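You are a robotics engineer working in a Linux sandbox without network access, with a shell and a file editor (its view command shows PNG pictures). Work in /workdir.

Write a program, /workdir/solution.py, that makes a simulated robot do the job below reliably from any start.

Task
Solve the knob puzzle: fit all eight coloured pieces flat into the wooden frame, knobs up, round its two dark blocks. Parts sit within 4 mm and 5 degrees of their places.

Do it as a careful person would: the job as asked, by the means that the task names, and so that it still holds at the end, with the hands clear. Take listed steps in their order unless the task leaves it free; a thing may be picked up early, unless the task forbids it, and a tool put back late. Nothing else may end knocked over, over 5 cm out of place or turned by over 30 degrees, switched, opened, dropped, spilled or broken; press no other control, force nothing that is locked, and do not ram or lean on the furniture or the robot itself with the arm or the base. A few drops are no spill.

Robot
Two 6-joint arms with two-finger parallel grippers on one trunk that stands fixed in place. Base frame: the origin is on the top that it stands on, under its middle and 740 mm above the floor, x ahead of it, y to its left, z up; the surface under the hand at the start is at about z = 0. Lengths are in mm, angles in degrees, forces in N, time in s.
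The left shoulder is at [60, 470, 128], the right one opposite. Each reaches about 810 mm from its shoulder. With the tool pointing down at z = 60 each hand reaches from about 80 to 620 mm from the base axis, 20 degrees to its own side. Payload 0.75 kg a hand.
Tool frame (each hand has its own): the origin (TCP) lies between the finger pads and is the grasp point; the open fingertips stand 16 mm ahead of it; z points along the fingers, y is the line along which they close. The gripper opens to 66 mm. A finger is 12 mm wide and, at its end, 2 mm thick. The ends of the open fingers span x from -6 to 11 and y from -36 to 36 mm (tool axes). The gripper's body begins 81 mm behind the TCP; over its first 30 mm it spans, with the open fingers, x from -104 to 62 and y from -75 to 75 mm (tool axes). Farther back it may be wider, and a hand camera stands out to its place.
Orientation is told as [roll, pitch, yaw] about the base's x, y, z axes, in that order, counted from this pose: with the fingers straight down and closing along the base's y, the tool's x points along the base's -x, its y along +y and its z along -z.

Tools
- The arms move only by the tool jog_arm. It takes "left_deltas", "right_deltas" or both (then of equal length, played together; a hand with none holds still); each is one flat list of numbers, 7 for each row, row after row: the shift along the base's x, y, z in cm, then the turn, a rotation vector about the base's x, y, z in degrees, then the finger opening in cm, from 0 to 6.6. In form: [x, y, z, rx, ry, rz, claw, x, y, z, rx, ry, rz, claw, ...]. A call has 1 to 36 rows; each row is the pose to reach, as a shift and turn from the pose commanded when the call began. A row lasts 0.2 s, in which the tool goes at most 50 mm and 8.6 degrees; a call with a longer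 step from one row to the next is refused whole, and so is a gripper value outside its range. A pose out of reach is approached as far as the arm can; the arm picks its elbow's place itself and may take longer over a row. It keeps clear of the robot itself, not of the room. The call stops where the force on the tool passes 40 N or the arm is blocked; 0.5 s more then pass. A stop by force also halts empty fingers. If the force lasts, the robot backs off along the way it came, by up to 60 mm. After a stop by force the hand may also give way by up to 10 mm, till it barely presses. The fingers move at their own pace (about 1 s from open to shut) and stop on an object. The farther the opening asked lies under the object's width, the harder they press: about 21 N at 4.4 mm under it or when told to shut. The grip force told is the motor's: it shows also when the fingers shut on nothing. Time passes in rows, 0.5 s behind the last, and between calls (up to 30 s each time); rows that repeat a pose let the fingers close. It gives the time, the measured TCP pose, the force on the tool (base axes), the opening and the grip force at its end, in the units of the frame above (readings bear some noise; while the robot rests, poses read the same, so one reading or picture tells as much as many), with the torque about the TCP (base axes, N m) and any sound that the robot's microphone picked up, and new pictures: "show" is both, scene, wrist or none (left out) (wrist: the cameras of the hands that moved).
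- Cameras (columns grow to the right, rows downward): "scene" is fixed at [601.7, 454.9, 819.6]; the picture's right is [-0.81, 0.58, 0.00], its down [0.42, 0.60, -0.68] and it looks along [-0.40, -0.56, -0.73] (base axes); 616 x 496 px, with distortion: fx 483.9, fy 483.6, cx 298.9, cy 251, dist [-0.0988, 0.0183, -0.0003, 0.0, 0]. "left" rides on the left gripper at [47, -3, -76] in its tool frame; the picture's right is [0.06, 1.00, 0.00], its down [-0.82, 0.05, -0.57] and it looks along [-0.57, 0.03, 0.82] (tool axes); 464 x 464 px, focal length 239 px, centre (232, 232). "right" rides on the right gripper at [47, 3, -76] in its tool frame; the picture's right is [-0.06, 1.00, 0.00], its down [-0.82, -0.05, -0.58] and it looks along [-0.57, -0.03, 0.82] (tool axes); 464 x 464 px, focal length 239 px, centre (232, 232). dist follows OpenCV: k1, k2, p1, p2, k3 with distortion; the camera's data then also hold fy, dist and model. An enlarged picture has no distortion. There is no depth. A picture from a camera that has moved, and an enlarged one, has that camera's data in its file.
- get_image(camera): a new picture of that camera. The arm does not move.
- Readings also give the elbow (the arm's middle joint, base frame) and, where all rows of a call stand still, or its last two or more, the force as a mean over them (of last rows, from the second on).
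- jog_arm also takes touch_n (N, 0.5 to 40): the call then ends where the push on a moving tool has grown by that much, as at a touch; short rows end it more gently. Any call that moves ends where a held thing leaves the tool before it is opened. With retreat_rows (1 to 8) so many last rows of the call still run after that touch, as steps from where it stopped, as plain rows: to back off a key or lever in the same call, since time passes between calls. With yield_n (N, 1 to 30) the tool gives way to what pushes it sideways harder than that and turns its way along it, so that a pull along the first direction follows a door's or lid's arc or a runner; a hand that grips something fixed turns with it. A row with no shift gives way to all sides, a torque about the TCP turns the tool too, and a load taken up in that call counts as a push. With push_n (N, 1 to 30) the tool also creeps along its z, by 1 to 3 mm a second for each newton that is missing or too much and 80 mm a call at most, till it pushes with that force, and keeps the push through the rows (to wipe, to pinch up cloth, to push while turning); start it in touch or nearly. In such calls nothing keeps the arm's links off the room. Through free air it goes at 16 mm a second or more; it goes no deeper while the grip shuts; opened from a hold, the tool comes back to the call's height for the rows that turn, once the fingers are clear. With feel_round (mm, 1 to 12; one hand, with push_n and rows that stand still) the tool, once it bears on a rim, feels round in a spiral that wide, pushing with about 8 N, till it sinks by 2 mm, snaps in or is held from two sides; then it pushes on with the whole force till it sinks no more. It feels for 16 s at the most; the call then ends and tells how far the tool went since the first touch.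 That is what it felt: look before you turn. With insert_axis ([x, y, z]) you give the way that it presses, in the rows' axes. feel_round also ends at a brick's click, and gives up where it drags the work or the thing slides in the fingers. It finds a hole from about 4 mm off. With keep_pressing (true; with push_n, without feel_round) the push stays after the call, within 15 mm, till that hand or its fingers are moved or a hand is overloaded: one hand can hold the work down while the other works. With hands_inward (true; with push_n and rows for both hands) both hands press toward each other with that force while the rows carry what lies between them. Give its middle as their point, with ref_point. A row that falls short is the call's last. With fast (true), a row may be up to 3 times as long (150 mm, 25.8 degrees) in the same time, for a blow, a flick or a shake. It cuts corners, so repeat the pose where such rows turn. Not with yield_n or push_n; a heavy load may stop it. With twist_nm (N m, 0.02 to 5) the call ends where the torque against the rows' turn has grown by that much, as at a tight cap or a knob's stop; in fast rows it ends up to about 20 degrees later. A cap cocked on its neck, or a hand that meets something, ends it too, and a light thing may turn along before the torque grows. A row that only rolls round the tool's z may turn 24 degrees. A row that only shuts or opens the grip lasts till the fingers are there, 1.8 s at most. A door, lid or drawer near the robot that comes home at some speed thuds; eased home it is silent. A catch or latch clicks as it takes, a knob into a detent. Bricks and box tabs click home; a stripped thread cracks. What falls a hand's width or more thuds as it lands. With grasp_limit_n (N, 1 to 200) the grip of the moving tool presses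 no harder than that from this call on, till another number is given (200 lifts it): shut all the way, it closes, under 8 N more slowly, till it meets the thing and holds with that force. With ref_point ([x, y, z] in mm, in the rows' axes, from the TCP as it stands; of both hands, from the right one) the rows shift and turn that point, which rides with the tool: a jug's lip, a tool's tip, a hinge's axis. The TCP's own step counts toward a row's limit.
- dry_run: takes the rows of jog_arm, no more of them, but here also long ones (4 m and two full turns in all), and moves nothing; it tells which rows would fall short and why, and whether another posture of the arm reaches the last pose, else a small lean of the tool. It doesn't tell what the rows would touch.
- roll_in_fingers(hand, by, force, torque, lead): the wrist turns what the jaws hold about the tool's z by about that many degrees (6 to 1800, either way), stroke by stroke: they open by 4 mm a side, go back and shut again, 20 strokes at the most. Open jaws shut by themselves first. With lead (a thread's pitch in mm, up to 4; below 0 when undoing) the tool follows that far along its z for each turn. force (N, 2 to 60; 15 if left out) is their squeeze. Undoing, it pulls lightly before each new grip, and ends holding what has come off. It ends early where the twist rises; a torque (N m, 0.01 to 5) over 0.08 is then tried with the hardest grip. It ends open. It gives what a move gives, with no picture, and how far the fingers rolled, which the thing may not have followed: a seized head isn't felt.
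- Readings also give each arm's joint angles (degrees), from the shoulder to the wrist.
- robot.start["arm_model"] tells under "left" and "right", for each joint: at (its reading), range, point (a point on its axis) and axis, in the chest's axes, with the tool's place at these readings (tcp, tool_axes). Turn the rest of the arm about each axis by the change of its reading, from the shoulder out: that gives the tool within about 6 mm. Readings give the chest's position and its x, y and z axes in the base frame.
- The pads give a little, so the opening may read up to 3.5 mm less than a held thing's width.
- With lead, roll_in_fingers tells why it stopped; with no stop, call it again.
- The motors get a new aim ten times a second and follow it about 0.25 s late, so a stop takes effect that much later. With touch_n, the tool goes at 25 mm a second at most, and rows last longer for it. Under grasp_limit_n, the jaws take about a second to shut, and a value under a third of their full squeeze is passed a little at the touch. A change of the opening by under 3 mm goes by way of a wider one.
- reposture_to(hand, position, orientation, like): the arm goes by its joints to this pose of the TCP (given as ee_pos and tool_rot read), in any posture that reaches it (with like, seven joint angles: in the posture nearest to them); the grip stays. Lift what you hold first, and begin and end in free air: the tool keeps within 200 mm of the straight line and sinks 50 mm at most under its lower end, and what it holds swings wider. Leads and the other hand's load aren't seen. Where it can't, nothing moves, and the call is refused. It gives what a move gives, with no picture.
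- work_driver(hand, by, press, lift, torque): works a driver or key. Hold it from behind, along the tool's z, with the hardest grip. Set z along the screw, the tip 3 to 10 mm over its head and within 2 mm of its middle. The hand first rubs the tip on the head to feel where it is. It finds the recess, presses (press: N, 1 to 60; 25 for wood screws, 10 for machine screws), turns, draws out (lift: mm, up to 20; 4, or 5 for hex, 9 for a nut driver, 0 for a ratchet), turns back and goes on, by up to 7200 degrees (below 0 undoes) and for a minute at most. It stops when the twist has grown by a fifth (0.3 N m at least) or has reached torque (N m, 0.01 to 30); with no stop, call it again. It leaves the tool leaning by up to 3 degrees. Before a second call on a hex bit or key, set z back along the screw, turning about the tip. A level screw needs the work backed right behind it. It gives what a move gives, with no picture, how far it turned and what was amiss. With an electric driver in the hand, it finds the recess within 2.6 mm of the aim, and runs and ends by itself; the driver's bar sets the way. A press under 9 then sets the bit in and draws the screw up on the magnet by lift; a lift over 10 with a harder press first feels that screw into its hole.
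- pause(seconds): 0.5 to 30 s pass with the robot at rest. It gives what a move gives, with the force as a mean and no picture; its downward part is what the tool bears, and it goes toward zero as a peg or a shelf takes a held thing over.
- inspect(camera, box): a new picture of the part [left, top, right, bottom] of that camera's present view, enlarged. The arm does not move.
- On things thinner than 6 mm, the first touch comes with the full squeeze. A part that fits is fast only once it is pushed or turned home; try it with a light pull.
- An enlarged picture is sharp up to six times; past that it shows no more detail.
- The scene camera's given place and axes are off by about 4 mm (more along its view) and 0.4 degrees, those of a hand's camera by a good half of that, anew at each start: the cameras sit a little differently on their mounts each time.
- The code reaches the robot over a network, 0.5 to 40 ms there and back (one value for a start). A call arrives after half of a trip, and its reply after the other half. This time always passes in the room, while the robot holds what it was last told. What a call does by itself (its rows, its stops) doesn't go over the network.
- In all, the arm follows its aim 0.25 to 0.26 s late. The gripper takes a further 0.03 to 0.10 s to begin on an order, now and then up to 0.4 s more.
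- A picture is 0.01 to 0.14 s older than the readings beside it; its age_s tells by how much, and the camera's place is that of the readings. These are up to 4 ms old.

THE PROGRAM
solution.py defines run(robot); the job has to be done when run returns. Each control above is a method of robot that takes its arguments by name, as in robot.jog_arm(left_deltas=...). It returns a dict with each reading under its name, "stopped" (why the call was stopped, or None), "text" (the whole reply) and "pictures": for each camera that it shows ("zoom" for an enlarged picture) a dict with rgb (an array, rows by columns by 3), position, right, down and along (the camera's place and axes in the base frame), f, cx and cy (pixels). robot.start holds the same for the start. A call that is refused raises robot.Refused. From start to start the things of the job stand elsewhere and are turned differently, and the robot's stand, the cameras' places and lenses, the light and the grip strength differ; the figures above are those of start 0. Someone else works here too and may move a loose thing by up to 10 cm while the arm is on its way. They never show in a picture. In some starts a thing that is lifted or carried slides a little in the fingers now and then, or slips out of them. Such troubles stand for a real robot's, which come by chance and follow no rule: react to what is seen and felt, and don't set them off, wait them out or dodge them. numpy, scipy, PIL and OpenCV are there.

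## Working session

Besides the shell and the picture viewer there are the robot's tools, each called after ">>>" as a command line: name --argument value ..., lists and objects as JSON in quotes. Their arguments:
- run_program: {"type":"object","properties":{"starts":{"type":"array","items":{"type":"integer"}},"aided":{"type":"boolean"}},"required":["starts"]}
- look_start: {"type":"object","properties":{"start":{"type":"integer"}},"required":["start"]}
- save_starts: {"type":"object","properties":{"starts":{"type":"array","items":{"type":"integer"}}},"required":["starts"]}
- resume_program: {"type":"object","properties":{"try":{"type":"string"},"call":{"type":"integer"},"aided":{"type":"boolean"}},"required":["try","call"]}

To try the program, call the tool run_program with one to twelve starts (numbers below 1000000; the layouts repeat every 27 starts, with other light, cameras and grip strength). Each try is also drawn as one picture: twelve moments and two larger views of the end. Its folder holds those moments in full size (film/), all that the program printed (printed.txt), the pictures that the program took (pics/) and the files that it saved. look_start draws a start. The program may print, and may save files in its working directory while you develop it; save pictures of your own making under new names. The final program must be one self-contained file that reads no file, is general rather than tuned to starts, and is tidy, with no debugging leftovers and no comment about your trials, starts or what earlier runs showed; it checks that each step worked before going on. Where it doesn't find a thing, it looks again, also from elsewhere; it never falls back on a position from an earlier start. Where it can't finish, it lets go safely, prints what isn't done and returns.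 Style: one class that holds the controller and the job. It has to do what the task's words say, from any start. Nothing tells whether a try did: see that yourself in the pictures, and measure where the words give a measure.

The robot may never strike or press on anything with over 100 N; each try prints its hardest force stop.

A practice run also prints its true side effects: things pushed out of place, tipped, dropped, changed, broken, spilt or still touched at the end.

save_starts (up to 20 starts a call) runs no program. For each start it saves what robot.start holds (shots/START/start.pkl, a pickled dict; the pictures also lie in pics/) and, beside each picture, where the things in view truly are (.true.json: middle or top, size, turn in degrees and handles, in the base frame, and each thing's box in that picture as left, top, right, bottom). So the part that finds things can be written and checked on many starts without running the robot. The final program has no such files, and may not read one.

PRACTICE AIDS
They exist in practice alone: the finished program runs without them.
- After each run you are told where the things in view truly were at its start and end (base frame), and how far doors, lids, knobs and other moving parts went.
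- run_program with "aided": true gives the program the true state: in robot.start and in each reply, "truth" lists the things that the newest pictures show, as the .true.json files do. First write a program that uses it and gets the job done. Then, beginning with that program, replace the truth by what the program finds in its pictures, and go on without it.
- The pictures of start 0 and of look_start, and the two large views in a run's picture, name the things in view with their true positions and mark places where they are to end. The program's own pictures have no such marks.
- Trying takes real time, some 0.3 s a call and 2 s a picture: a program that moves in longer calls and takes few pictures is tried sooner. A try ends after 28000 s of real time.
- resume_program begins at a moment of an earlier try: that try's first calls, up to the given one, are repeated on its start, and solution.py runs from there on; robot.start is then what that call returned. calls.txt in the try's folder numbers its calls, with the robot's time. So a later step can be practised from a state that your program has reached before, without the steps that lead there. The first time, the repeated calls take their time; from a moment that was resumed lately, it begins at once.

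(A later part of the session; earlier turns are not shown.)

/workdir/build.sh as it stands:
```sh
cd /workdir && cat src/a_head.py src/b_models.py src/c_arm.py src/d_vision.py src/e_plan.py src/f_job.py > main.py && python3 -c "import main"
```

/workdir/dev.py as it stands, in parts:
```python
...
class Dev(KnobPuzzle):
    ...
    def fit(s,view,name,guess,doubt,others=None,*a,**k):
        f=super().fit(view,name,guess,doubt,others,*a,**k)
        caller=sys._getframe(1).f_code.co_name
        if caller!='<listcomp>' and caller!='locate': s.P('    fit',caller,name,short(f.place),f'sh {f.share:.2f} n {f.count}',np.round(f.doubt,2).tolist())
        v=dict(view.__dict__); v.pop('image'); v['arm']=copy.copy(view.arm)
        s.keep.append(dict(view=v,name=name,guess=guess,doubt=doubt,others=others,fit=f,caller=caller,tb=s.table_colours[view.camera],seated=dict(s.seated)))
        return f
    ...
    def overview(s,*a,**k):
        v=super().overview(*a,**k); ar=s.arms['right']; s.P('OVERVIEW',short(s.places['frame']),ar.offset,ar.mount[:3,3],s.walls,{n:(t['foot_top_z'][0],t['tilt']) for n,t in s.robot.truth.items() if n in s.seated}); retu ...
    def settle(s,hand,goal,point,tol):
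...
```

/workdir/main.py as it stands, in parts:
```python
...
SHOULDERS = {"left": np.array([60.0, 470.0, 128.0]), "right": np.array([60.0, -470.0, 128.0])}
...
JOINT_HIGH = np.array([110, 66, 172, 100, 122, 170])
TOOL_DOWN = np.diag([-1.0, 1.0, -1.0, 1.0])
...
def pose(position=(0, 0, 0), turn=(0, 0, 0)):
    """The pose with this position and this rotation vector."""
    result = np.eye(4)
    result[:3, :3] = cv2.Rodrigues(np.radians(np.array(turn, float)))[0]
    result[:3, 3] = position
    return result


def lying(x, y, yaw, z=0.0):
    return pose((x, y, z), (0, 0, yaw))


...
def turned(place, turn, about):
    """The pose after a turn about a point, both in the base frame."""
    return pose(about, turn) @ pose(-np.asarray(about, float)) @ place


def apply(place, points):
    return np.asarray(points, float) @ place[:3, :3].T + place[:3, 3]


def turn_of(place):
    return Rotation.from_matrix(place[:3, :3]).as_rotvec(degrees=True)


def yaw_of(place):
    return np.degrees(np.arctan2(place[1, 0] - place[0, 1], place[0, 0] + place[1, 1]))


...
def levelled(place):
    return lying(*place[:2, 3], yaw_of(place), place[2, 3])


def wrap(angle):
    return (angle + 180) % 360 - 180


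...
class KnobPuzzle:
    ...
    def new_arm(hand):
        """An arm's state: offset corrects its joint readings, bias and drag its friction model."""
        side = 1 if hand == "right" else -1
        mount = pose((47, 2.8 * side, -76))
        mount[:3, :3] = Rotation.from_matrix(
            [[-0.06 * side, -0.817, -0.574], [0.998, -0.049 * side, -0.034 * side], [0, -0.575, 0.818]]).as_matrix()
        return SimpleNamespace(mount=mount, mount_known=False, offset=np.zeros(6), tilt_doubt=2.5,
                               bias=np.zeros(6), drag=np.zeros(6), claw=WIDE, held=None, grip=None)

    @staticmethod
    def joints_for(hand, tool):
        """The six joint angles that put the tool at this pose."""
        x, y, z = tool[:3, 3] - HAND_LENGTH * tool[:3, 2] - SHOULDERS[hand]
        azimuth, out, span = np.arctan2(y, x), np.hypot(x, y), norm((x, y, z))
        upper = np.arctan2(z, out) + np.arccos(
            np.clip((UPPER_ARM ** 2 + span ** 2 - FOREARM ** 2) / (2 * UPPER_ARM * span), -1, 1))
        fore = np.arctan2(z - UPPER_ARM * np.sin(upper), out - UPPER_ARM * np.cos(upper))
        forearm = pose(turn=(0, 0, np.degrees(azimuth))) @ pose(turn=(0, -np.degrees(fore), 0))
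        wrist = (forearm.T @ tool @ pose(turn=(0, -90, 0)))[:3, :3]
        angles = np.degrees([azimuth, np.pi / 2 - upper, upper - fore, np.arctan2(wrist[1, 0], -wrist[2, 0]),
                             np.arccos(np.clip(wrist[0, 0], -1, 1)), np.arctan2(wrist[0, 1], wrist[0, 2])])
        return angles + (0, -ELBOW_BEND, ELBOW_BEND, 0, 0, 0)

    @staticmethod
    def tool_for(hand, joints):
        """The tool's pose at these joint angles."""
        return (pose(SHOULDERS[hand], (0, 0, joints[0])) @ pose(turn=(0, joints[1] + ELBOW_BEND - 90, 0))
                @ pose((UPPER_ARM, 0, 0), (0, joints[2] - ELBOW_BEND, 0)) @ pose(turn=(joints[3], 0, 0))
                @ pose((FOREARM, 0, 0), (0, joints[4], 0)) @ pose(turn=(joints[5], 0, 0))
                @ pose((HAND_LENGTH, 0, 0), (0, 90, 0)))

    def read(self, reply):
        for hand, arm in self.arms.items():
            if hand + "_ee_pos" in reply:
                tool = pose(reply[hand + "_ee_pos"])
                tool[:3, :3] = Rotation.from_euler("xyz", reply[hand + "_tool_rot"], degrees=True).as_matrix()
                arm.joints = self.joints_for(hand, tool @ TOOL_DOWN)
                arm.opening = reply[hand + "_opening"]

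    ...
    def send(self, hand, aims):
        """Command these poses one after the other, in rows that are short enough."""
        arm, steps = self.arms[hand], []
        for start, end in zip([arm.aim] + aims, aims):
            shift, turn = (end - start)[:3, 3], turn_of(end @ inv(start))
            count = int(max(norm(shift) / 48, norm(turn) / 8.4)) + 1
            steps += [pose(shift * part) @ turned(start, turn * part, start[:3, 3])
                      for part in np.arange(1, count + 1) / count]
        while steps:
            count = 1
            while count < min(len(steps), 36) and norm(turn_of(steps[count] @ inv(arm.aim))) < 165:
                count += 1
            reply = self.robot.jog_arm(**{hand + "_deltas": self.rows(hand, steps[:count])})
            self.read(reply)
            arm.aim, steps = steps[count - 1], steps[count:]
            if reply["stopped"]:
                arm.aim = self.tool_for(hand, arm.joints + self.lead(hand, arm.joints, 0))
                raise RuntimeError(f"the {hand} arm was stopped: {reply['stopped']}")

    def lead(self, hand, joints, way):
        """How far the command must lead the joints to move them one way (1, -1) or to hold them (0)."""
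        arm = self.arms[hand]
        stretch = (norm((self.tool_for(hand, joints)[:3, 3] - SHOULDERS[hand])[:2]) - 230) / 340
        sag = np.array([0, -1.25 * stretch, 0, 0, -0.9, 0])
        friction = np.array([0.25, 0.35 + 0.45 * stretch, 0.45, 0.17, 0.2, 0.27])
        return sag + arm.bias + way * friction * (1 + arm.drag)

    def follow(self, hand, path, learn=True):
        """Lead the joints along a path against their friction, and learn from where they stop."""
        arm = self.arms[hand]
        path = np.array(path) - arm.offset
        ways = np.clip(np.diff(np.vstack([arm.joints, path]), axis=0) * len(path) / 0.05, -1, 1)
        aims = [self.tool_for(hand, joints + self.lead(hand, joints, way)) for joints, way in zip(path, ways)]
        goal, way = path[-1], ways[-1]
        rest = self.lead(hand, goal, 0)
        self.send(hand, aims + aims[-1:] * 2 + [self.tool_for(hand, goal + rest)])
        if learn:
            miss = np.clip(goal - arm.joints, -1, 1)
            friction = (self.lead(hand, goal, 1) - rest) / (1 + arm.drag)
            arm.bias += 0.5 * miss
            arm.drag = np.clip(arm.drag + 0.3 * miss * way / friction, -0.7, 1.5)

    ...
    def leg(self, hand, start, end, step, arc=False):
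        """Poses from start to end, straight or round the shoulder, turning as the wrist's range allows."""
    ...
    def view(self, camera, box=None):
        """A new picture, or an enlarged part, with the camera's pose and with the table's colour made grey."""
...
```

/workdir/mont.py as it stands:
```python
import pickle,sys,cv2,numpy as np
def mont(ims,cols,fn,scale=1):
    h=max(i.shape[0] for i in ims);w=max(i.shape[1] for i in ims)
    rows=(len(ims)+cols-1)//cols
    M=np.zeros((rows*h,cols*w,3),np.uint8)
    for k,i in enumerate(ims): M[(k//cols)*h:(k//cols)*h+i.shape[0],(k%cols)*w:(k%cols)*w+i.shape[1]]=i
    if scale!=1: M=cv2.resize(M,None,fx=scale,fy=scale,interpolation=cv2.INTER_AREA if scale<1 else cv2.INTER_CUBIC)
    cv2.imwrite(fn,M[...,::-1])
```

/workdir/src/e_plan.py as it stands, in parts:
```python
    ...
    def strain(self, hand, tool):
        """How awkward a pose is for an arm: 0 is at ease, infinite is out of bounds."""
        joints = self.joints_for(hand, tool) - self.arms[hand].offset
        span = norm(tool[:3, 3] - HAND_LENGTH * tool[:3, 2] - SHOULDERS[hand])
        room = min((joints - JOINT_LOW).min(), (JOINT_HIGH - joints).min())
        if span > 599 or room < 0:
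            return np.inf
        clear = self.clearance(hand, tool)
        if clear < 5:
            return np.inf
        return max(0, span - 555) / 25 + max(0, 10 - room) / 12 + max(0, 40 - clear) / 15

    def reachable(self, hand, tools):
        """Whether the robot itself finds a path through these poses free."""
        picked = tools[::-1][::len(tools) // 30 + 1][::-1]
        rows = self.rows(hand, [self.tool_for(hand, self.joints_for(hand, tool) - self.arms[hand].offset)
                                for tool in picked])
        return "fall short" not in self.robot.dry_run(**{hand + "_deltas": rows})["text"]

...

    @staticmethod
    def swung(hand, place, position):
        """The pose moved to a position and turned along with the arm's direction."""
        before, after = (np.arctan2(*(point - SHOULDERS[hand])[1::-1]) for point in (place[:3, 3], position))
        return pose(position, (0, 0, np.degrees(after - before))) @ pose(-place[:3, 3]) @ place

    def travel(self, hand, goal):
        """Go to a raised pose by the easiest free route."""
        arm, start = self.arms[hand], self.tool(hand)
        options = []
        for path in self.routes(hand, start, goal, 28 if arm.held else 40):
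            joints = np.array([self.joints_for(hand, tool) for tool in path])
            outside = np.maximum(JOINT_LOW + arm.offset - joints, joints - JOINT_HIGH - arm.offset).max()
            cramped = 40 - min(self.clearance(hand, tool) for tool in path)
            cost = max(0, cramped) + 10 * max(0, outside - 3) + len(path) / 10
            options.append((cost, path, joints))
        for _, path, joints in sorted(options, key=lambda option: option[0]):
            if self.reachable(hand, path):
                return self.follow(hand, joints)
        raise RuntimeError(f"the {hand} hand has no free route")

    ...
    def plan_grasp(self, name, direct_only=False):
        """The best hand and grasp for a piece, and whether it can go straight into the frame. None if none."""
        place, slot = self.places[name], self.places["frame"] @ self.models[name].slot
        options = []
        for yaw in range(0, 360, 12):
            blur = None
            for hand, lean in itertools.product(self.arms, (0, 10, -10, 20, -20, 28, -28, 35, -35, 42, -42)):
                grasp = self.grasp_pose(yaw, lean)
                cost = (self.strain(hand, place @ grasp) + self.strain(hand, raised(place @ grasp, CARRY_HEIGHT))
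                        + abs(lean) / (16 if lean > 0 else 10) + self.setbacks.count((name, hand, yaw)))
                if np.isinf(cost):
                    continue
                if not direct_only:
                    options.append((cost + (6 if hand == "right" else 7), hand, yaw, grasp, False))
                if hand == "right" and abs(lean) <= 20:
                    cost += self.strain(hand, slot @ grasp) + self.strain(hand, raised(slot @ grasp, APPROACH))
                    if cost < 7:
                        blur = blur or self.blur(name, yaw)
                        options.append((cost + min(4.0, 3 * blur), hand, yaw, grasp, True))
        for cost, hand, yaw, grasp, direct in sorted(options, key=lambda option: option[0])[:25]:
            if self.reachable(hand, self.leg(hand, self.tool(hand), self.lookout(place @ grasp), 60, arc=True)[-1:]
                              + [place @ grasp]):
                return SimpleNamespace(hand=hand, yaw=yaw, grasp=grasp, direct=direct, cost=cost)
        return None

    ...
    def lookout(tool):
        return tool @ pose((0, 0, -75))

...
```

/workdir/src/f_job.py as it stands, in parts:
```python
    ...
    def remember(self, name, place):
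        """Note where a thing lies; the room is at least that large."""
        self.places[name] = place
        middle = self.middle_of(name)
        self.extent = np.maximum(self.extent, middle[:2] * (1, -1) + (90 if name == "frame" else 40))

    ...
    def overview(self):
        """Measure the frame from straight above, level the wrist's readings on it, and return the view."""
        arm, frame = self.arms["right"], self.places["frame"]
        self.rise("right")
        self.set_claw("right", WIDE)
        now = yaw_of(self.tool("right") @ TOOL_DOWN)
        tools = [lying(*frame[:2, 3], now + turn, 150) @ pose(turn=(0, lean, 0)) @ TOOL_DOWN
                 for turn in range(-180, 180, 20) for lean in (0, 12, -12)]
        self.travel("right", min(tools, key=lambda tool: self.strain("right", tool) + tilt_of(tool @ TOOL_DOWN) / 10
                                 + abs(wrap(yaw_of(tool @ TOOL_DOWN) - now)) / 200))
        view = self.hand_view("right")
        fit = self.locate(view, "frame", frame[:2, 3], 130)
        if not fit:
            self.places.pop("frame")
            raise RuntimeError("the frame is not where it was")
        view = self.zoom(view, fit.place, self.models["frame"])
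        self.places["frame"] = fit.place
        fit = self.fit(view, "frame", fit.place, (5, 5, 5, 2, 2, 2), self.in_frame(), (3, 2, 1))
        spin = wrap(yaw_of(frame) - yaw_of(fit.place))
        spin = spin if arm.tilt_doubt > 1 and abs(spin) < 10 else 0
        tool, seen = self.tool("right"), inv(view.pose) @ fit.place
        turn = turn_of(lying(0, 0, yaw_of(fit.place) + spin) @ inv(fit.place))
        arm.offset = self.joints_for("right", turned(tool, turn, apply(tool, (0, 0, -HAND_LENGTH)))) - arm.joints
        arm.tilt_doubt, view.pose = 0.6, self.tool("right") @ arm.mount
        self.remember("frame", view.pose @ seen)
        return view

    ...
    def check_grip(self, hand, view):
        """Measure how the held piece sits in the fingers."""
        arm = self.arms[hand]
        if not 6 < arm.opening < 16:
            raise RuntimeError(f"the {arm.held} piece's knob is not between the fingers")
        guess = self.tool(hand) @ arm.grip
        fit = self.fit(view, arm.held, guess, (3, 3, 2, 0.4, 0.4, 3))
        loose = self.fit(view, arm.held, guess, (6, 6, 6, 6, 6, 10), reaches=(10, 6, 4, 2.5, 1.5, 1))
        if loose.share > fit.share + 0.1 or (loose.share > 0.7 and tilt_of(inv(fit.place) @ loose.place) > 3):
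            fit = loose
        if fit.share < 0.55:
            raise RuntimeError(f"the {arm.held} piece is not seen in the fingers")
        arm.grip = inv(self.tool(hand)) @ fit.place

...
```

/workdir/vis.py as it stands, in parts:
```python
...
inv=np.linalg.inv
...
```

>>> run_program --starts '[3]' --aided true

```text
start 3: the program ran to its end; ended at 44 s after 45 calls; force stops 0; side effects: kp yellow is still touched; picture: runs/013_start3/film.png
truly, at the start (base frame, mm): wooden puzzle frame middle [365.0, -190.0, 9.0], turned -90.0 degrees; red puzzle piece middle [409.0, 98.0, 16.0], turned 55.0 degrees; blue puzzle piece middle [507.0, -351.0, 16.0], turned 158.0 degrees; yellow puzzle piece middle [369.0, -355.0, 16.0], turned 42.0 degrees; green puzzle piece middle [412.0, -22.0, 16.0], turned -178.0 degrees; orange puzzle piece middle [270.0, -359.0, 16.0], turned -165.0 degrees; pink puzzle piece middle [557.0, -161.0, 16.0], turned 19.0 degrees; purple puzzle piece middle [243.0, -506.0, 16.0], turned -61.0 degrees; white puzzle piece middle [265.0, 79.0, 16.0], turned 123.0 degrees; brown capacitor middle [361.0, 211.0, 29.0], turned -90.0 degrees; green terminal block middle [413.0, 213.0, 20.0], turned -90.0 degrees; yellow fuse middle [361.0, 247.0, 19.0], turned -90.0 degrees; green terminal block middle [413.0, 255.0, 20.0], turned -90.0 degrees; pink parts holder middle [385.0, 255.0, 8.0], turned -90.0 degrees; blue fuse middle [361.0, 275.0, 19.0], turned -90.0 degrees; red fuse middle [361.0, 303.0, 19.0], turned -90.0 degrees
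truly, at the end (base frame, mm): wooden puzzle frame middle [365.0, -190.0, 9.0], turned -90.0 degrees; red puzzle piece middle [409.0, 98.0, 16.0], turned 55.0 degrees; blue puzzle piece middle [507.0, -351.0, 16.0], turned 158.0 degrees; yellow puzzle piece middle [369.0, -355.0, 73.0], turned 42.0 degrees; green puzzle piece middle [412.0, -22.0, 16.0], turned -178.0 degrees; orange puzzle piece middle [270.0, -359.0, 16.0], turned -165.0 degrees; pink puzzle piece middle [557.0, -161.0, 16.0], turned 19.0 degrees; purple puzzle piece middle [243.0, -506.0, 16.0], turned -61.0 degrees; white puzzle piece middle [265.0, 79.0, 16.0], turned 123.0 degrees; red fuse middle [361.0, 303.0, 19.0], turned -90.0 degrees; blue fuse middle [361.0, 275.0, 19.0], turned -90.0 degrees; yellow fuse middle [361.0, 247.0, 19.0], turned -90.0 degrees; green terminal block middle [413.0, 297.0, 20.0], turned -90.0 degrees; brown capacitor middle [361.0, 211.0, 29.0], turned -90.0 degrees; pink parts holder middle [385.0, 255.0, 8.0], turned -90.0 degrees; green terminal block middle [413.0, 255.0, 20.0], turned -90.0 degrees
    ~~~~~~~~~~~^^^^^^
  File "/workdir/main.py", line 929, in insert
    self.travel("right", raised(self.places["frame"] @ slot, APPROACH) @ inv(arm.grip))
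    ~~~~~~~~~~~^^^^^^^^^^^^^^^^^^^^^^^^^^^^^^^^^^^^^^^^^^^^^^^^^^^^^^^^^^^^^^^^^^^^^^^^
  File "/workdir/main.py", line 671, in travel
    raise RuntimeError(f"the {hand} hand has no free route")
RuntimeError: the right hand has no free route

seated 0 calls 45
```

```bash
cd /workdir && d=$(ls -d runs/*_start3 | tail -1) && wc -l $d/dev.txt && head -90 $d/dev.txt | cut -c1-190
```

```text
43 runs/013_start3/dev.txt
   6   locate scene frame ('[369.6 -189.1 0.1 y-89.8 t0.3]', '0.90', 537) (array([ 365., -190.,  -90.]), [0.0, 18.0], 0)
   7   locate scene red ('[421.0 92.9 -0.2 y54.9 t0.1]', '1.00', 93) (array([417.2,  92.3,  55. ]), [0.0, 32.0], 0)
   8   locate scene pink ('[561.6 -160.8 0.0 y18.6 t0.1]', '1.00', 88) (array([ 557., -161.,   19.]), [0.0, 32.0], 0)
   9   locate scene yellow ('[366.7 -361.9 -0.2 y41.9 t0.1]', '0.97', 67) (array([ 361.6, -361.7,   42. ]), [0.0, 32.0], 0)
  10   locate scene blue ('[525.3 -344.6 0.0 y158.5 t0.1]', '0.97', 83) (array([ 520. , -345.5,  158. ]), [0.0, 32.0], 0)
  11   locate scene orange ('[279.8 -378.0 -0.3 y-164.8 t0.1]', '1.00', 83) (array([ 275.2, -378.3, -165. ]), [0.0, 32.0], 0)
  12   locate scene purple ('[252.2 -491.7 -0.1 y-61.4 t0.0]', '0.99', 80) (array([ 246.9, -492.4,  -61. ]), [0.0, 32.0], 0)
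  13   locate scene white ('[280.0 62.4 -0.4 y122.9 t0.1]', '0.92', 82) (array([275.9,  62.2, 123. ]), [0.0, 32.0], 0)
  14   locate scene green ('[405.6 -11.2 0.2 y-178.2 t0.1]', '1.00', 90) (array([ 401.7,  -12.4, -178. ]), [0.0, 32.0], 0)
  19   locate right frame ('[376.3 -191.6 -0.1 y-87.1 t4.0]', '0.91', 485) (array([ 365., -190.,  -90.]), [0.0, 18.0], 0)
  21     fit overview frame [376.4 -191.6 -0.0 y-87.1 t4.2] sh 0.96 n 513 [0.06, 0.04, 0.11, 0.16, 0.2, 0.05]
  21 OVERVIEW [353.4 -180.0 0.3 y-89.8 t0.0] [ 0.  -0.   0.   4.   1.5  2. ] [ 46.7   4.1 -77.3] {0: np.int64(752), 1: np.int64(594)} {}
  22 PLAN yellow ('right', 228, 'lean 0', True, '0.7')
  27   locate right yellow ('[354.6 -351.9 -0.1 y41.9 t0.1]', '1.00', 68) (array([ 361.6, -361.7,   42. ]), [0.0, 32.0], 0)
  28     settle 2.0 True 0 [1.41, 1.39, -0.95, -0.22, -0.27, 0.14]
  30     fit pick yellow [354.0 -352.6 0.6 y41.9 t0.1] sh 1.00 n 62 [0.1, 0.16, 0.54, 0.54, 0.58, 0.26]
  32     settle 2.0 True 1 [-0.35, 0.16, -0.59, -0.16, 0.39, -0.15]
  34     fit pick yellow [353.9 -352.6 0.7 y41.8 t0.0] sh 0.98 n 55 [0.11, 0.13, 0.6, 0.58, 0.59, 0.28]
  36     settle 1.2 True 1 [-0.31, -0.29, 0.22, -0.19, 0.32, 0.22]
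  39     fit check_grip yellow [353.5 -353.0 0.7 y41.9 t0.3] sh 1.00 n 47 [0.11, 0.13, 0.67, 0.4, 0.4, 0.3]
  39     fit check_grip yellow [353.5 -353.0 0.6 y41.9 t0.4] sh 1.00 n 47 [0.13, 0.14, 2.23, 4.47, 5.82, 0.32]
   dry: right hand would fall short: row 18, 19, 20, 21, 22, 23, 24, 25 (row 18: joint 6 at its end (1 is at the shoulder); short by 3.0 mm and 123.0 degrees; another posture of the arm reac
   dry: right hand would fall short: row 18, 19, 20, 21, 22, 23, 24, 25 (row 18: joint 6 at its end (1 is at the shoulder); short by 4.0 mm and 122.0 degrees; another posture of the arm reac
   dry: right hand would fall short: row 19, 20, 21, 22, 23, 24, 25, 26, 27, 28 (row 19: joint 6 at its end (1 is at the shoulder); short by 2.0 mm and 111.0 degrees; another posture of the 
   dry: right hand would fall short: row 21, 22, 23, 24, 25, 26, 27, 28, 29 (row 21: joint 6 at its end (1 is at the shoulder); short by 1.0 mm and 128.0 degrees; another posture of the arm 
   dry: right hand would fall short: row 20, 21, 22, 23, 24, 25, 26, 27, 28, 29, 30 (row 20: joint 6 at its end (1 is at the shoulder); short by 2.0 mm and 128.0 degrees; another posture of 
Traceback (most recent call last):
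  File "/workdir/dev.py", line 53, in run
    try: k.solve()
         ~~~~~~~^^
  File "/workdir/main.py", line 963, in solve
    self.handle(min(todo, key=lambda name: norm(self.middle_of(name) - SHOULDERS["right"]) > 580))
    ~~~~~~~~~~~^^^^^^^^^^^^^^^^^^^^^^^^^^^^^^^^^^^^^^^^^^^^^^^^^^^^^^^^^^^^^^^^^^^^^^^^^^^^^^^^^^^
  File "/workdir/main.py", line 949, in handle
    self.insert(name)
    ~~~~~~~~~~~^^^^^^
  File "/workdir/main.py", line 929, in insert
    self.travel("right", raised(self.places["frame"] @ slot, APPROACH) @ inv(arm.grip))
    ~~~~~~~~~~~^^^^^^^^^^^^^^^^^^^^^^^^^^^^^^^^^^^^^^^^^^^^^^^^^^^^^^^^^^^^^^^^^^^^^^^^
  File "/workdir/main.py", line 671, in travel
    raise RuntimeError(f"the {hand} hand has no free route")
RuntimeError: the right hand has no free route
```

```bash
cd /workdir && python3 - <<'E'
import re
def sub(f,*pairs):
    s=open(f).read()
    for a,b in pairs:
        assert s.count(a)==1,(f,a,s.count(a))
        s=s.replace(a,b)
    open(f,'w').write(s)
open('ed.py','w').write('''def sub(f,*pairs):
    s=open(f).read()
    for a,b in pairs:
        assert s.count(a)==1,(f,a,s.count(a))
        s=s.replace(a,b)
    open(f,'w').write(s)
def between(f,a,b,new):
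    s=open(f).read(); i=s.index(a); j=s.index(b,i) if b else len(s)
    open(f,'w').write(s[:i]+new+s[j:])
''')
sub('src/c_arm.py',
('offset corrects its joint readings, bias and drag its friction model','lean and spin correct its readings, bias and drag its friction model'),
('offset=np.zeros(6), tilt_doubt=2.5','lean=np.zeros(3), spin=0.0, tilt_doubt=3.0'),
('def joints_for(hand, tool):\n        """The six joint angles that put the tool at this pose."""','def inverse(hand, tool):\n        """The six joint angles at which the robot reads this tool pose."""'),
('def tool_for(hand, joints):\n        """The tool\'s pose at these joint angles."""','def forward(hand, joints):\n        """The tool pose that the robot reads at these joint angles."""'),
('    def read(self, reply):','''    @staticmethod
    def heading(hand, position):
        """The direction from an arm's shoulder to a position."""
        return np.degrees(np.arctan2(*(position - SHOULDERS[hand])[1::-1]))

    def tool_for(self, hand, joints):
        """The tool's true pose at these joint angles: the wrist leans and spins against its readings."""
        arm, tool = self.arms[hand], self.forward(hand, joints)
        lean = apply(lying(0, 0, self.heading(hand, tool[:3, 3])), arm.lean)
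        return turned(tool, lean, tool[:3, 3]) @ lying(0, 0, arm.spin)

    def joints_for(self, hand, tool):
        arm = self.arms[hand]
        lean = apply(lying(0, 0, self.heading(hand, tool[:3, 3])), arm.lean)
        return self.inverse(hand, turned(tool, -lean, tool[:3, 3]) @ lying(0, 0, -arm.spin))

    def read(self, reply):'''),
('arm.joints = self.joints_for(hand, tool @ TOOL_DOWN)','arm.joints = self.inverse(hand, tool @ TOOL_DOWN)'),
('''        arm = self.arms[hand]
        return self.tool_for(hand, arm.joints + arm.offset)''','''        return self.tool_for(hand, self.arms[hand].joints)'''),
('''        arm = self.arms[hand]
        return [float(value) for aim in aims
                for value in (*(aim - arm.aim)[:3, 3] / 10, *turn_of(aim @ inv(arm.aim)), arm.claw)]''',
'''        arm, rows, last = self.arms[hand], [], np.zeros(3)
        for aim in aims:
            turn = turn_of(aim @ inv(arm.aim))
            last = min(turn, turn * (1 - 360 / max(norm(turn), 1e-9)) if norm(last) > 90 else turn,
                       key=lambda option: norm(option - last))
            rows += [*(aim - arm.aim)[:3, 3] / 10, *last, arm.claw]
        return [float(value) for value in rows]'''),
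('arm.aim = self.tool_for(hand, arm.joints + self.lead','arm.aim = self.forward(hand, arm.joints + self.lead'),
('norm((self.tool_for(hand, joints)[:3, 3]','norm((self.forward(hand, joints)[:3, 3]'),
('        path = np.array(path) - arm.offset\n',''),
('aims = [self.tool_for(hand, joints + self.lead','aims = [self.forward(hand, joints + self.lead'),
('[self.tool_for(hand, goal + rest)]','[self.forward(hand, goal + rest)]'),
('''        arm = self.arms[hand]
        joints, tool = arm.joints + arm.offset, self.tool(hand)
''','''        joints = self.arms[hand].joints
'''),
)
sub('src/e_plan.py',
('self.joints_for(hand, tool) - self.arms[hand].offset\n        span','self.joints_for(hand, tool)\n        span'),
('''[self.tool_for(hand, self.joints_for(hand, tool) - self.arms[hand].offset)
                                for tool in picked])''','[self.forward(hand, self.joints_for(hand, tool)) for tool in picked])'),
('JOINT_LOW + arm.offset - joints, joints - JOINT_HIGH - arm.offset','JOINT_LOW - joints, joints - JOINT_HIGH'),
('''    @staticmethod
    def swung(hand, place, position):''','    def swung(self, hand, place, position):'),
('''        before, after = (np.arctan2(*(point - SHOULDERS[hand])[1::-1]) for point in (place[:3, 3], position))
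        return pose(position, (0, 0, np.degrees(after - before))) @''','''        turn = self.heading(hand, position) - self.heading(hand, place[:3, 3])
        return pose(position, (0, 0, turn)) @'''),
('''self.leg(hand, self.tool(hand), self.lookout(place @ grasp), 60, arc=True)[-1:]
                              + [place @ grasp])''','''self.leg(hand, self.tool(hand), self.lookout(place @ grasp), 60, arc=True)
                              + [place @ grasp])'''),
)
from ed import between
between('src/f_job.py','        spin = wrap(yaw_of(frame)','        self.remember("frame", view.pose @ seen)','''        spin, seen = wrap(yaw_of(frame) - yaw_of(fit.place)), inv(view.pose) @ fit.place
        if arm.tilt_doubt > 1 and abs(spin) < 10:
            arm.spin -= spin
        arm.lean += apply(lying(0, 0, -self.heading("right", self.tool("right")[:3, 3])),
                          turn_of(levelled(fit.place) @ inv(fit.place)))
        arm.tilt_doubt, view.pose = 0.6, self.tool("right") @ arm.mount
''')
sub('dev.py',("ar.offset,","ar.lean,round(ar.spin,1),"))
E
sh build.sh; wc -l main.py
```

```text
983 main.py
```

>>> run_program --starts '[3]' --aided true

```text
start 3: the program ran to its end; ended at 645 s after 503 calls; force stops 0; side effects: kp green is still touched; picture: runs/014_start3/film.png
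truly, at the start (base frame, mm): wooden puzzle frame middle [365.0, -190.0, 9.0], turned -90.0 degrees; red puzzle piece middle [409.0, 98.0, 16.0], turned 55.0 degrees; blue puzzle piece middle [507.0, -351.0, 16.0], turned 158.0 degrees; yellow puzzle piece middle [369.0, -355.0, 16.0], turned 42.0 degrees; green puzzle piece middle [412.0, -22.0, 16.0], turned -178.0 degrees; orange puzzle piece middle [270.0, -359.0, 16.0], turned -165.0 degrees; pink puzzle piece middle [557.0, -161.0, 16.0], turned 19.0 degrees; purple puzzle piece middle [243.0, -506.0, 16.0], turned -61.0 degrees; white puzzle piece middle [265.0, 79.0, 16.0], turned 123.0 degrees; brown capacitor middle [361.0, 211.0, 29.0], turned -90.0 degrees; green terminal block middle [413.0, 213.0, 20.0], turned -90.0 degrees; yellow fuse middle [361.0, 247.0, 19.0], turned -90.0 degrees; green terminal block middle [413.0, 255.0, 20.0], turned -90.0 degrees; pink parts holder middle [385.0, 255.0, 8.0], turned -90.0 degrees; blue fuse middle [361.0, 275.0, 19.0], turned -90.0 degrees; red fuse middle [361.0, 303.0, 19.0], turned -90.0 degrees
truly, at the end (base frame, mm): wooden puzzle frame middle [362.0, -190.0, 9.0], turned -90.0 degrees; red puzzle piece middle [322.0, -230.0, 26.0], turned -90.0 degrees; blue puzzle piece middle [383.0, -200.0, 26.0], turned -90.0 degrees; yellow puzzle piece middle [393.0, -240.0, 26.0], turned -90.0 degrees; green puzzle piece middle [320.0, -156.0, 39.0], turned -90.0 degrees; orange puzzle piece middle [393.0, -171.0, 26.0], turned -90.0 degrees; pink puzzle piece middle [354.0, -229.0, 26.0], turned -90.0 degrees; purple puzzle piece middle [383.0, -139.0, 26.0], turned -90.0 degrees; white puzzle piece middle [353.0, -170.0, 26.0], turned -90.0 degrees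; blue fuse middle [361.0, 275.0, 19.0], turned -90.0 degrees; yellow fuse middle [361.0, 247.0, 19.0], turned -90.0 degrees; green terminal block middle [413.0, 297.0, 20.0], turned -90.0 degrees; brown capacitor middle [361.0, 211.0, 29.0], turned -90.0 degrees; pink parts holder middle [385.0, 255.0, 8.0], turned -90.0 degrees; green terminal block middle [413.0, 255.0, 20.0], turned -90.0 degrees; green terminal block middle [413.0, 213.0, 20.0], turned -90.0 degrees
e: norm(self.middle_of(name) - SHOULDERS["right"]) > 580))
    ~~~~~~~~~~~^^^^^^^^^^^^^^^^^^^^^^^^^^^^^^^^^^^^^^^^^^^^^^^^^^^^^^^^^^^^^^^^^^^^^^^^^^^^^^^^^^^
  File "/workdir/main.py", line 964, in handle
    self.insert(name)
    ~~~~~~~~~~~^^^^^^
  File "/workdir/main.py", line 954, in insert
    raise RuntimeError(f"the {name} piece does not go in")
RuntimeError: the green piece does not go in

seated 7 calls 503
```

```bash
cd /workdir && d=$(ls -d runs/*_start3 | tail -1) && wc -l $d/dev.txt && sed -n '10,75p' $d/dev.txt | cut -c1-150; grep -E "PLAN|LOWER|OVERV" $d/dev.txt
```

```text
305 runs/014_start3/dev.txt
  19   locate right frame ('[376.3 -191.6 0.1 y-87.2 t4.1]', '0.96', 508) (array([ 365., -190.,  -90.]), [0.0, 18.0], 0)
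  21     fit overview frame [376.4 -191.5 0.0 y-87.1 t4.3] sh 0.97 n 515 [0.06, 0.04, 0.11, 0.16, 0.19, 0.05]
  21 OVERVIEW [365.9 -187.2 -0.1 y-89.8 t0.2] [3.9 1.7 0. ] 2.6 [ 46.7   4.1 -77.3] {0: np.int64(752), 1: np.int64(594)} {}
  22 PLAN yellow ('right', 228, 'lean 0', True, '0.7')
  27   locate right yellow ('[363.5 -361.5 0.5 y42.9 t0.1]', '1.00', 69) (array([ 361.6, -361.7,   42. ]), [0.0, 32.0], 0)
  28     settle 2.0 True 0 [0.45, 1.54, -1.59, 0.02, 0.23, 0.2]
  30     fit pick yellow [362.9 -360.4 1.4 y43.5 t0.0] sh 0.98 n 65 [0.09, 0.15, 0.5, 0.54, 0.56, 0.25]
  31     settle 2.0 True 0 [0.89, 1.12, -0.08, -0.07, -0.27, -0.01]
  33     fit pick yellow [362.8 -360.4 1.4 y43.7 t0.0] sh 0.98 n 54 [0.11, 0.16, 0.57, 0.55, 0.6, 0.28]
  35     settle 1.2 True 1 [-0.69, 0.07, 0.44, 0.06, 0.54, 0.19]
  38     fit check_grip yellow [362.0 -360.1 1.5 y43.5 t0.0] sh 1.00 n 47 [0.11, 0.13, 0.67, 0.4, 0.4, 0.3]
  38     fit check_grip yellow [362.0 -360.1 1.5 y43.5 t0.1] sh 1.00 n 47 [0.13, 0.85, 2.22, 4.48, 5.84, 0.33]
  44     fit check_grip yellow [395.4 -227.2 53.1 y-89.8 t0.5] sh 0.92 n 44 [0.14, 0.15, 0.77, 0.4, 0.4, 0.39]
  44     fit check_grip yellow [395.5 -227.3 53.2 y-89.8 t1.2] sh 0.94 n 45 [0.15, 0.15, 2.28, 4.3, 5.6, 0.4]
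  44     fit line_up frame [365.1 -186.7 1.6 y-88.8 t0.0] sh 0.80 n 197 [0.09, 0.08, 0.5, 0.27, 0.28, 0.08]
  46     settle 1.2 True 1 [-0.6, -0.24, 0.49, 0.18, 0.11, -0.11]
  48     fit check_grip yellow [396.5 -225.9 49.5 y-89.1 t0.1] sh 1.00 n 47 [0.13, 0.16, 0.81, 0.4, 0.4, 0.36]
  48     fit check_grip yellow [396.5 -226.0 49.6 y-89.1 t0.8] sh 1.00 n 48 [0.13, 0.16, 2.09, 2.95, 5.2, 0.37]
  48     fit line_up frame [365.0 -186.4 1.8 y-88.7 t0.1] sh 0.81 n 195 [0.09, 0.08, 0.48, 0.27, 0.28, 0.08]
  49     settle 1.0 True 0 [0.99, 0.02, -0.54, -0.01, -0.16, 0.01]
  51     fit check_grip yellow [395.4 -226.0 30.4 y-88.2 t0.1] sh 0.96 n 45 [0.13, 0.16, 0.93, 0.4, 0.4, 0.37]
  51     fit check_grip yellow [395.5 -226.0 30.3 y-88.4 t0.2] sh 0.92 n 44 [0.13, 0.15, 2.14, 2.91, 5.25, 0.37]
  51     fit line_up frame [364.7 -186.5 1.6 y-88.6 t0.1] sh 0.80 n 176 [0.09, 0.07, 0.37, 0.26, 0.27, 0.08]
  54     settle 0.5 True 2 [-0.18, -0.01, -0.56, -0.13, 0.17, 0.07]
  55       to 11.0 [0.8 -1.0 11.2 y-0.1 t0.1] [-0.9, -1.1, -1.2]
  56       to 8.0 [0.7 -0.9 8.6 y-0.1 t0.2] [-1.6, -0.8, -0.7]
  57       to 5.0 [-0.4 -0.1 5.9 y0.0 t0.1] [0.4, 0.6, -1.2]
  58       to 2.0 [0.6 -0.2 2.6 y-0.2 t0.1] [0.4, 0.0, -0.9]
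  59       to -1.0 [-0.6 0.2 1.4 y0.1 t0.5] [0.8, 0.0, 1.7]
  60       to -3.0 [-0.9 0.5 1.4 y0.1 t0.6] [-0.6, 0.0, 5.4]
  60   LOWER 1.4
  68   locate right frame ('[366.1 -185.8 0.9 y-89.6 t0.2]', '0.93', 485) (array([ 365., -190.,  -90.]), [0.0, 18.0], 0)
  70     fit overview frame [366.1 -185.6 1.0 y-89.6 t0.2] sh 0.91 n 480 [0.06, 0.05, 0.13, 0.21, 0.18, 0.06]
  70 OVERVIEW [366.6 -185.5 1.0 y-89.6 t0.0] [3.8 1.6 0. ] 2.6 [ 46.7   4.1 -77.3] {0: np.int64(752), 1: np.int64(594)} {'yellow': (10.0, 0)}
  71 PLAN blue ('right', 240, 'lean 0', True, '0.7')
  76   locate right blue ('[521.6 -343.4 0.5 y158.8 t0.2]', '0.98', 89) (array([ 520. , -345.5,  158. ]), [0.0, 32.0], 0)
  77     settle 2.0 True 0 [-1.61, 0.75, -0.48, 0.22, 0.12, -0.1]
  79     fit pick blue [521.0 -342.8 1.8 y159.3 t0.1] sh 1.00 n 80 [0.14, 0.13, 0.44, 0.51, 0.56, 0.22]
  80     settle 2.0 True 0 [1.39, 1.12, 0.98, -0.19, 0.05, 0.14]
  82     fit pick blue [521.1 -342.9 1.9 y159.5 t0.1] sh 1.00 n 80 [0.14, 0.12, 0.37, 0.48, 0.55, 0.22]
  83     settle 1.2 True 0 [-0.1, 0.24, 0.86, 0.02, 0.03, -0.03]
  86     fit check_grip blue [521.6 -343.3 1.9 y158.9 t0.2] sh 1.00 n 64 [0.18, 0.14, 0.46, 0.39, 0.39, 0.3]
  86     fit check_grip blue [521.7 -343.4 1.8 y158.9 t1.1] sh 1.00 n 62 [0.24, 0.22, 0.72, 1.65, 1.77, 0.37]
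  91     fit check_grip blue [375.4 -185.1 59.5 y-89.6 t0.2] sh 0.94 n 60 [0.21, 0.15, 0.5, 0.39, 0.39, 0.33]
  91     fit check_grip blue [375.2 -185.4 59.6 y-89.6 t1.9] sh 0.91 n 58 [0.29, 0.18, 0.6, 1.26, 1.71, 0.33]
  91     fit line_up frame [365.7 -185.3 0.8 y-88.9 t0.1] sh 0.93 n 247 [0.09, 0.08, 0.14, 0.19, 0.18, 0.08]
  92     settle 1.2 True 0 [-0.66, -0.16, -0.76, 0.01, 0.01, -0.22]
  94     fit check_grip blue [376.4 -184.9 49.1 y-88.7 t0.1] sh 0.89 n 57 [0.22, 0.17, 0.45, 0.39, 0.39, 0.36]
  94     fit check_grip blue [376.1 -185.1 49.7 y-88.5 t1.4] sh 0.91 n 58 [0.3, 0.2, 0.66, 1.42, 1.9, 0.36]
  94     fit line_up frame [365.8 -185.1 0.7 y-88.9 t0.1] sh 0.90 n 224 [0.12, 0.08, 0.16, 0.19, 0.21, 0.09]
  95     settle 1.0 True 0 [-0.11, 0.15, -0.14, 0.04, -0.13, 0.09]
  97     fit check_grip blue [375.6 -185.3 28.6 y-88.6 t0.2] sh 0.90 n 57 [0.25, 0.16, 0.46, 0.39, 0.39, 0.4]
  97     fit check_grip blue [375.5 -185.3 29.0 y-88.7 t1.3] sh 0.90 n 57 [0.31, 0.2, 0.72, 1.62, 1.95, 0.4]
  97     fit line_up frame [365.5 -185.0 0.8 y-88.6 t0.1] sh 0.92 n 202 [0.16, 0.09, 0.19, 0.19, 0.22, 0.1]
 105     settle 0.5 True 7 [0.33, 0.03, -1.27, -0.27, 0.12, 0.0]
 106       to 11.0 [0.3 -0.9 10.5 y-0.0 t0.3] [-1.2, -1.6, -0.3]
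 107       to 8.0 [-0.4 -1.6 7.2 y-0.0 t0.5] [-1.5, -0.8, 0.5]
 108       to 5.0 [-1.8 0.4 6.2 y-0.0 t0.3] [0.4, 0.9, 0.7]
 109       to 2.0 [-1.8 0.3 2.4 y0.2 t0.2] [0.5, 1.2, 1.3]
 110       to -1.0 [-1.8 0.6 2.3 y-0.0 t0.3] [0.9, 0.7, 5.2]
 111       to -3.0 [-2.0 0.6 2.3 y0.1 t0.4] [-2.0, -1.4, 4.4]
 111   LOWER 2.3
 119   locate right frame ('[366.6 -185.9 0.5 y-89.6 t0.1]', '0.89', 465) (array([ 365., -190.,  -90.]), [0.0, 18.0], 0)
 121     fit overview frame [366.7 -185.9 0.6 y-89.6 t0.1] sh 0.88 n 460 [0.07, 0.06, 0.13, 0.2, 0.22, 0.07]
 121 OVERVIEW [366.8 -185.8 0.6 y-89.6 t0.0] [ 3.8  1.5 -0. ] 2.6 [ 46.7   4.1 -77.3] {0: np.int64(752), 1: np.int64(594)} {'blue': (10.0, 0), 'yellow
 122 PLAN orange ('right', 72, 'lean 0', True, '0.7')
  21 OVERVIEW [365.9 -187.2 -0.1 y-89.8 t0.2] [3.9 1.7 0. ] 2.6 [ 46.7   4.1 -77.3] {0: np.int64(752), 1: np.int64(594)} {}
  22 PLAN yellow ('right', 228, 'lean 0', True, '0.7')
  60   LOWER 1.4
  70 OVERVIEW [366.6 -185.5 1.0 y-89.6 t0.0] [3.8 1.6 0. ] 2.6 [ 46.7   4.1 -77.3] {0: np.int64(752), 1: np.int64(594)} {'yellow': (10.0, 0)}
  71 PLAN blue ('right', 240, 'lean 0', True, '0.7')
 111   LOWER 2.3
 121 OVERVIEW [366.8 -185.8 0.6 y-89.6 t0.0] [ 3.8  1.5 -0. ] 2.6 [ 46.7   4.1 -77.3] {0: np.int64(752), 1: np.int64(594)} {'blue': (10.0, 0), 'yellow': (10.0, 0)}
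 122 PLAN orange ('right', 72, 'lean 0', True, '0.7')
 170   LOWER 2.5
 180 OVERVIEW [365.9 -186.2 0.7 y-89.5 t0.0] [ 3.9  2.  -0. ] 2.6 [ 46.7   4.1 -77.3] {0: np.int64(752), 1: np.int64(594)} {'blue': (10.0, 0), 'yellow': (10.0, 0), 'orange': (10.0, 0)}
 181 PLAN purple ('right', 156, 'lean 10', True, '2.0')
 226   LOWER 3.0
 236 OVERVIEW [366.7 -186.3 0.9 y-89.6 t0.0] [ 3.7  1.7 -0. ] 2.6 [ 46.7   4.1 -77.3] {0: np.int64(752), 1: np.int64(594)} {'blue': (10.0, 0), 'yellow': (10.0, 0), 'orange': (10.0, 0), 'purple': (10.0, 0)}
 237 PLAN red ('left', 0, 'lean 0', False, '7.0')
 267   LOWER 2.9
 273 PLAN red ('right', 288, 'lean 0', True, '0.8')
 309   LOWER 2.9
 319 OVERVIEW [366.3 -185.8 0.9 y-89.5 t0.0] [ 3.8  1.8 -0. ] 2.6 [ 46.7   4.1 -77.3] {0: np.int64(752), 1: np.int64(594)} {'red': (10.0, 0), 'blue': (10.0, 0), 'yellow': (10.0, 0), 'orange': (10.0, 0), 'purple': (10.0, 0)}
 320 PLAN pink ('right', 156, 'lean 20', True, '2.1')
 369   LOWER 2.0
 379 OVERVIEW [367.4 -185.9 0.8 y-89.5 t0.0] [3.6 1.6 0. ] 2.6 [ 46.7   4.1 -77.3] {0: np.int64(752), 1: np.int64(594)} {'red': (10.0, 0), 'blue': (10.0, 0), 'yellow': (10.0, 0), 'orange': (10.0, 0), 'pink': (10.0, 0), 'purple': (10.0, 0)}
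 380 PLAN white ('right', 144, 'lean 10', True, '1.6')
 419   LOWER 2.3
 429 OVERVIEW [366.9 -186.5 0.6 y-89.6 t0.0] [3.6 1.7 0. ] 2.6 [ 46.7   4.1 -77.3] {0: np.int64(752), 1: np.int64(594)} {'red': (10.0, 0), 'blue': (10.0, 0), 'yellow': (10.0, 0), 'orange': (10.0, 0), 'pink': (10.0, 0), 'purple': (10.0, 0), 'white': (10.0, 0)}
 430 PLAN green ('right', 24, 'lean 10', True, '1.6')
 471   LOWER 6.9
 481   LOWER 8.6
 489   LOWER 12.9
 502   LOWER 9.1
```

```bash
cd /workdir && d=runs/014_start3 && sed -n '/^ 430/,$p' $d/dev.txt | grep -E "to |LOWER|line_up|check" | awk '!(/check_grip/ && (++c%2==1))' | cut -c1-125 | head -50; python3 - <<'E'
import pickle,numpy as np
from mont import mont
K=pickle.load(open('runs/014_start3/fits.pkl','rb'))
V={}
for k in K:
    if k['caller'] in('overview','line_up'): V[k['view']['n']]=k['view']['rgb']
print(sorted(V))
ns=sorted(V)
sel=[n for n in ns if n in (51,97,428,429)]+ns[-6:-5]+ns[-1:]
mont([V[n] for n in sel],3,'pics/a.png',1.2)
E
```

```text
 448     fit check_grip green [399.1 -3.4 3.0 y-177.0 t0.8] sh 1.00 n 66 [0.16, 0.4, 0.87, 2.34, 1.78, 0.28]
 454     fit check_grip green [318.4 -166.7 59.1 y-89.6 t0.6] sh 0.98 n 65 [0.16, 0.38, 0.87, 2.27, 1.8, 0.27]
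 454     fit line_up frame [364.3 -187.0 -1.7 y-89.1 t0.1] sh 0.75 n 133 [0.12, 0.13, 0.45, 0.28, 0.28, 0.12]
 459     fit check_grip green [312.8 -167.8 46.3 y-88.9 t2.1] sh 0.97 n 64 [0.39, 0.21, 1.78, 1.62, 2.71, 0.38]
 459     fit line_up frame [364.1 -186.5 -1.9 y-89.0 t0.0] sh 0.68 n 117 [0.13, 0.13, 0.46, 0.28, 0.29, 0.12]
 463     fit check_grip green [313.7 -167.6 25.7 y-89.0 t1.6] sh 0.94 n 62 [0.39, 0.19, 1.76, 1.58, 2.66, 0.37]
 463     fit line_up frame [363.9 -186.1 -2.0 y-88.8 t0.0] sh 0.55 n 94 [0.16, 0.14, 0.51, 0.28, 0.29, 0.12]
 468       to 11.0 [-0.7 0.8 12.7 y0.1 t0.2] [0.3, 0.5, 2.9]
 469       to 8.0 [-1.3 0.6 10.2 y0.1 t0.3] [-0.3, 1.0, 4.6]
 470       to 5.0 [0.2 1.1 7.1 y-0.1 t0.3] [-2.0, -2.4, 1.2]
 471       to 2.0 [-0.0 1.0 6.9 y0.1 t0.5] [-2.4, -3.0, 7.9]
 471   LOWER 6.9
 474     fit check_grip green [311.6 -167.1 27.0 y-88.4 t4.0] sh 0.89 n 59 [0.42, 0.22, 1.84, 1.72, 2.8, 0.37]
 474     fit line_up frame [363.2 -185.8 -1.8 y-88.8 t0.0] sh 0.62 n 91 [0.19, 0.15, 0.58, 0.28, 0.29, 0.13]
 479       to 11.0 [-1.0 0.6 12.0 y-0.1 t0.3] [0.6, -0.7, 0.4]
 480       to 8.0 [-0.4 1.3 8.7 y-0.2 t0.2] [-0.9, -0.2, 2.5]
 481       to 5.0 [-0.4 1.3 8.6 y-0.1 t0.3] [0.2, -1.1, 7.7]
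 481   LOWER 8.6
 484     fit check_grip green [313.9 -164.5 24.9 y-89.0 t2.0] sh 0.98 n 65 [0.33, 0.38, 1.46, 2.25, 2.43, 0.34]
 484     fit line_up frame [362.9 -182.9 -6.3 y-88.5 t0.2] sh 0.84 n 149 [0.22, 0.14, 0.89, 0.28, 0.29, 0.11]
 488       to 11.0 [0.2 1.4 13.4 y-0.2 t0.3] [-0.2, -0.8, 4.1]
 489       to 8.0 [-0.1 1.7 12.9 y-0.0 t0.7] [-2.1, -4.3, 7.7]
 489   LOWER 12.9
 492     fit check_grip green [312.2 -164.4 18.6 y-88.4 t4.1] sh 0.98 n 65 [0.44, 0.19, 1.8, 1.77, 2.77, 0.33]
 492     fit line_up frame [362.3 -182.3 -7.5 y-88.3 t0.1] sh 0.84 n 135 [0.2, 0.14, 0.83, 0.28, 0.29, 0.12]
 500       to 11.0 [0.6 0.9 12.7 y-0.0 t0.1] [-1.1, -3.8, 7.6]
 501       to 8.0 [-0.2 0.7 11.3 y-0.0 t0.2] [-1.4, -4.8, 9.8]
 502       to 5.0 [-1.0 0.8 9.1 y0.0 t0.4] [-0.4, -3.7, 9.3]
 502   LOWER 9.1
[21, 44, 48, 51, 70, 91, 94, 97, 121, 145, 148, 154, 180, 202, 207, 212, 236, 294, 297, 301, 319, 348, 353, 357, 379, 404, 408, 412, 429, 454, 459, 463, 474, 484, 492]
```

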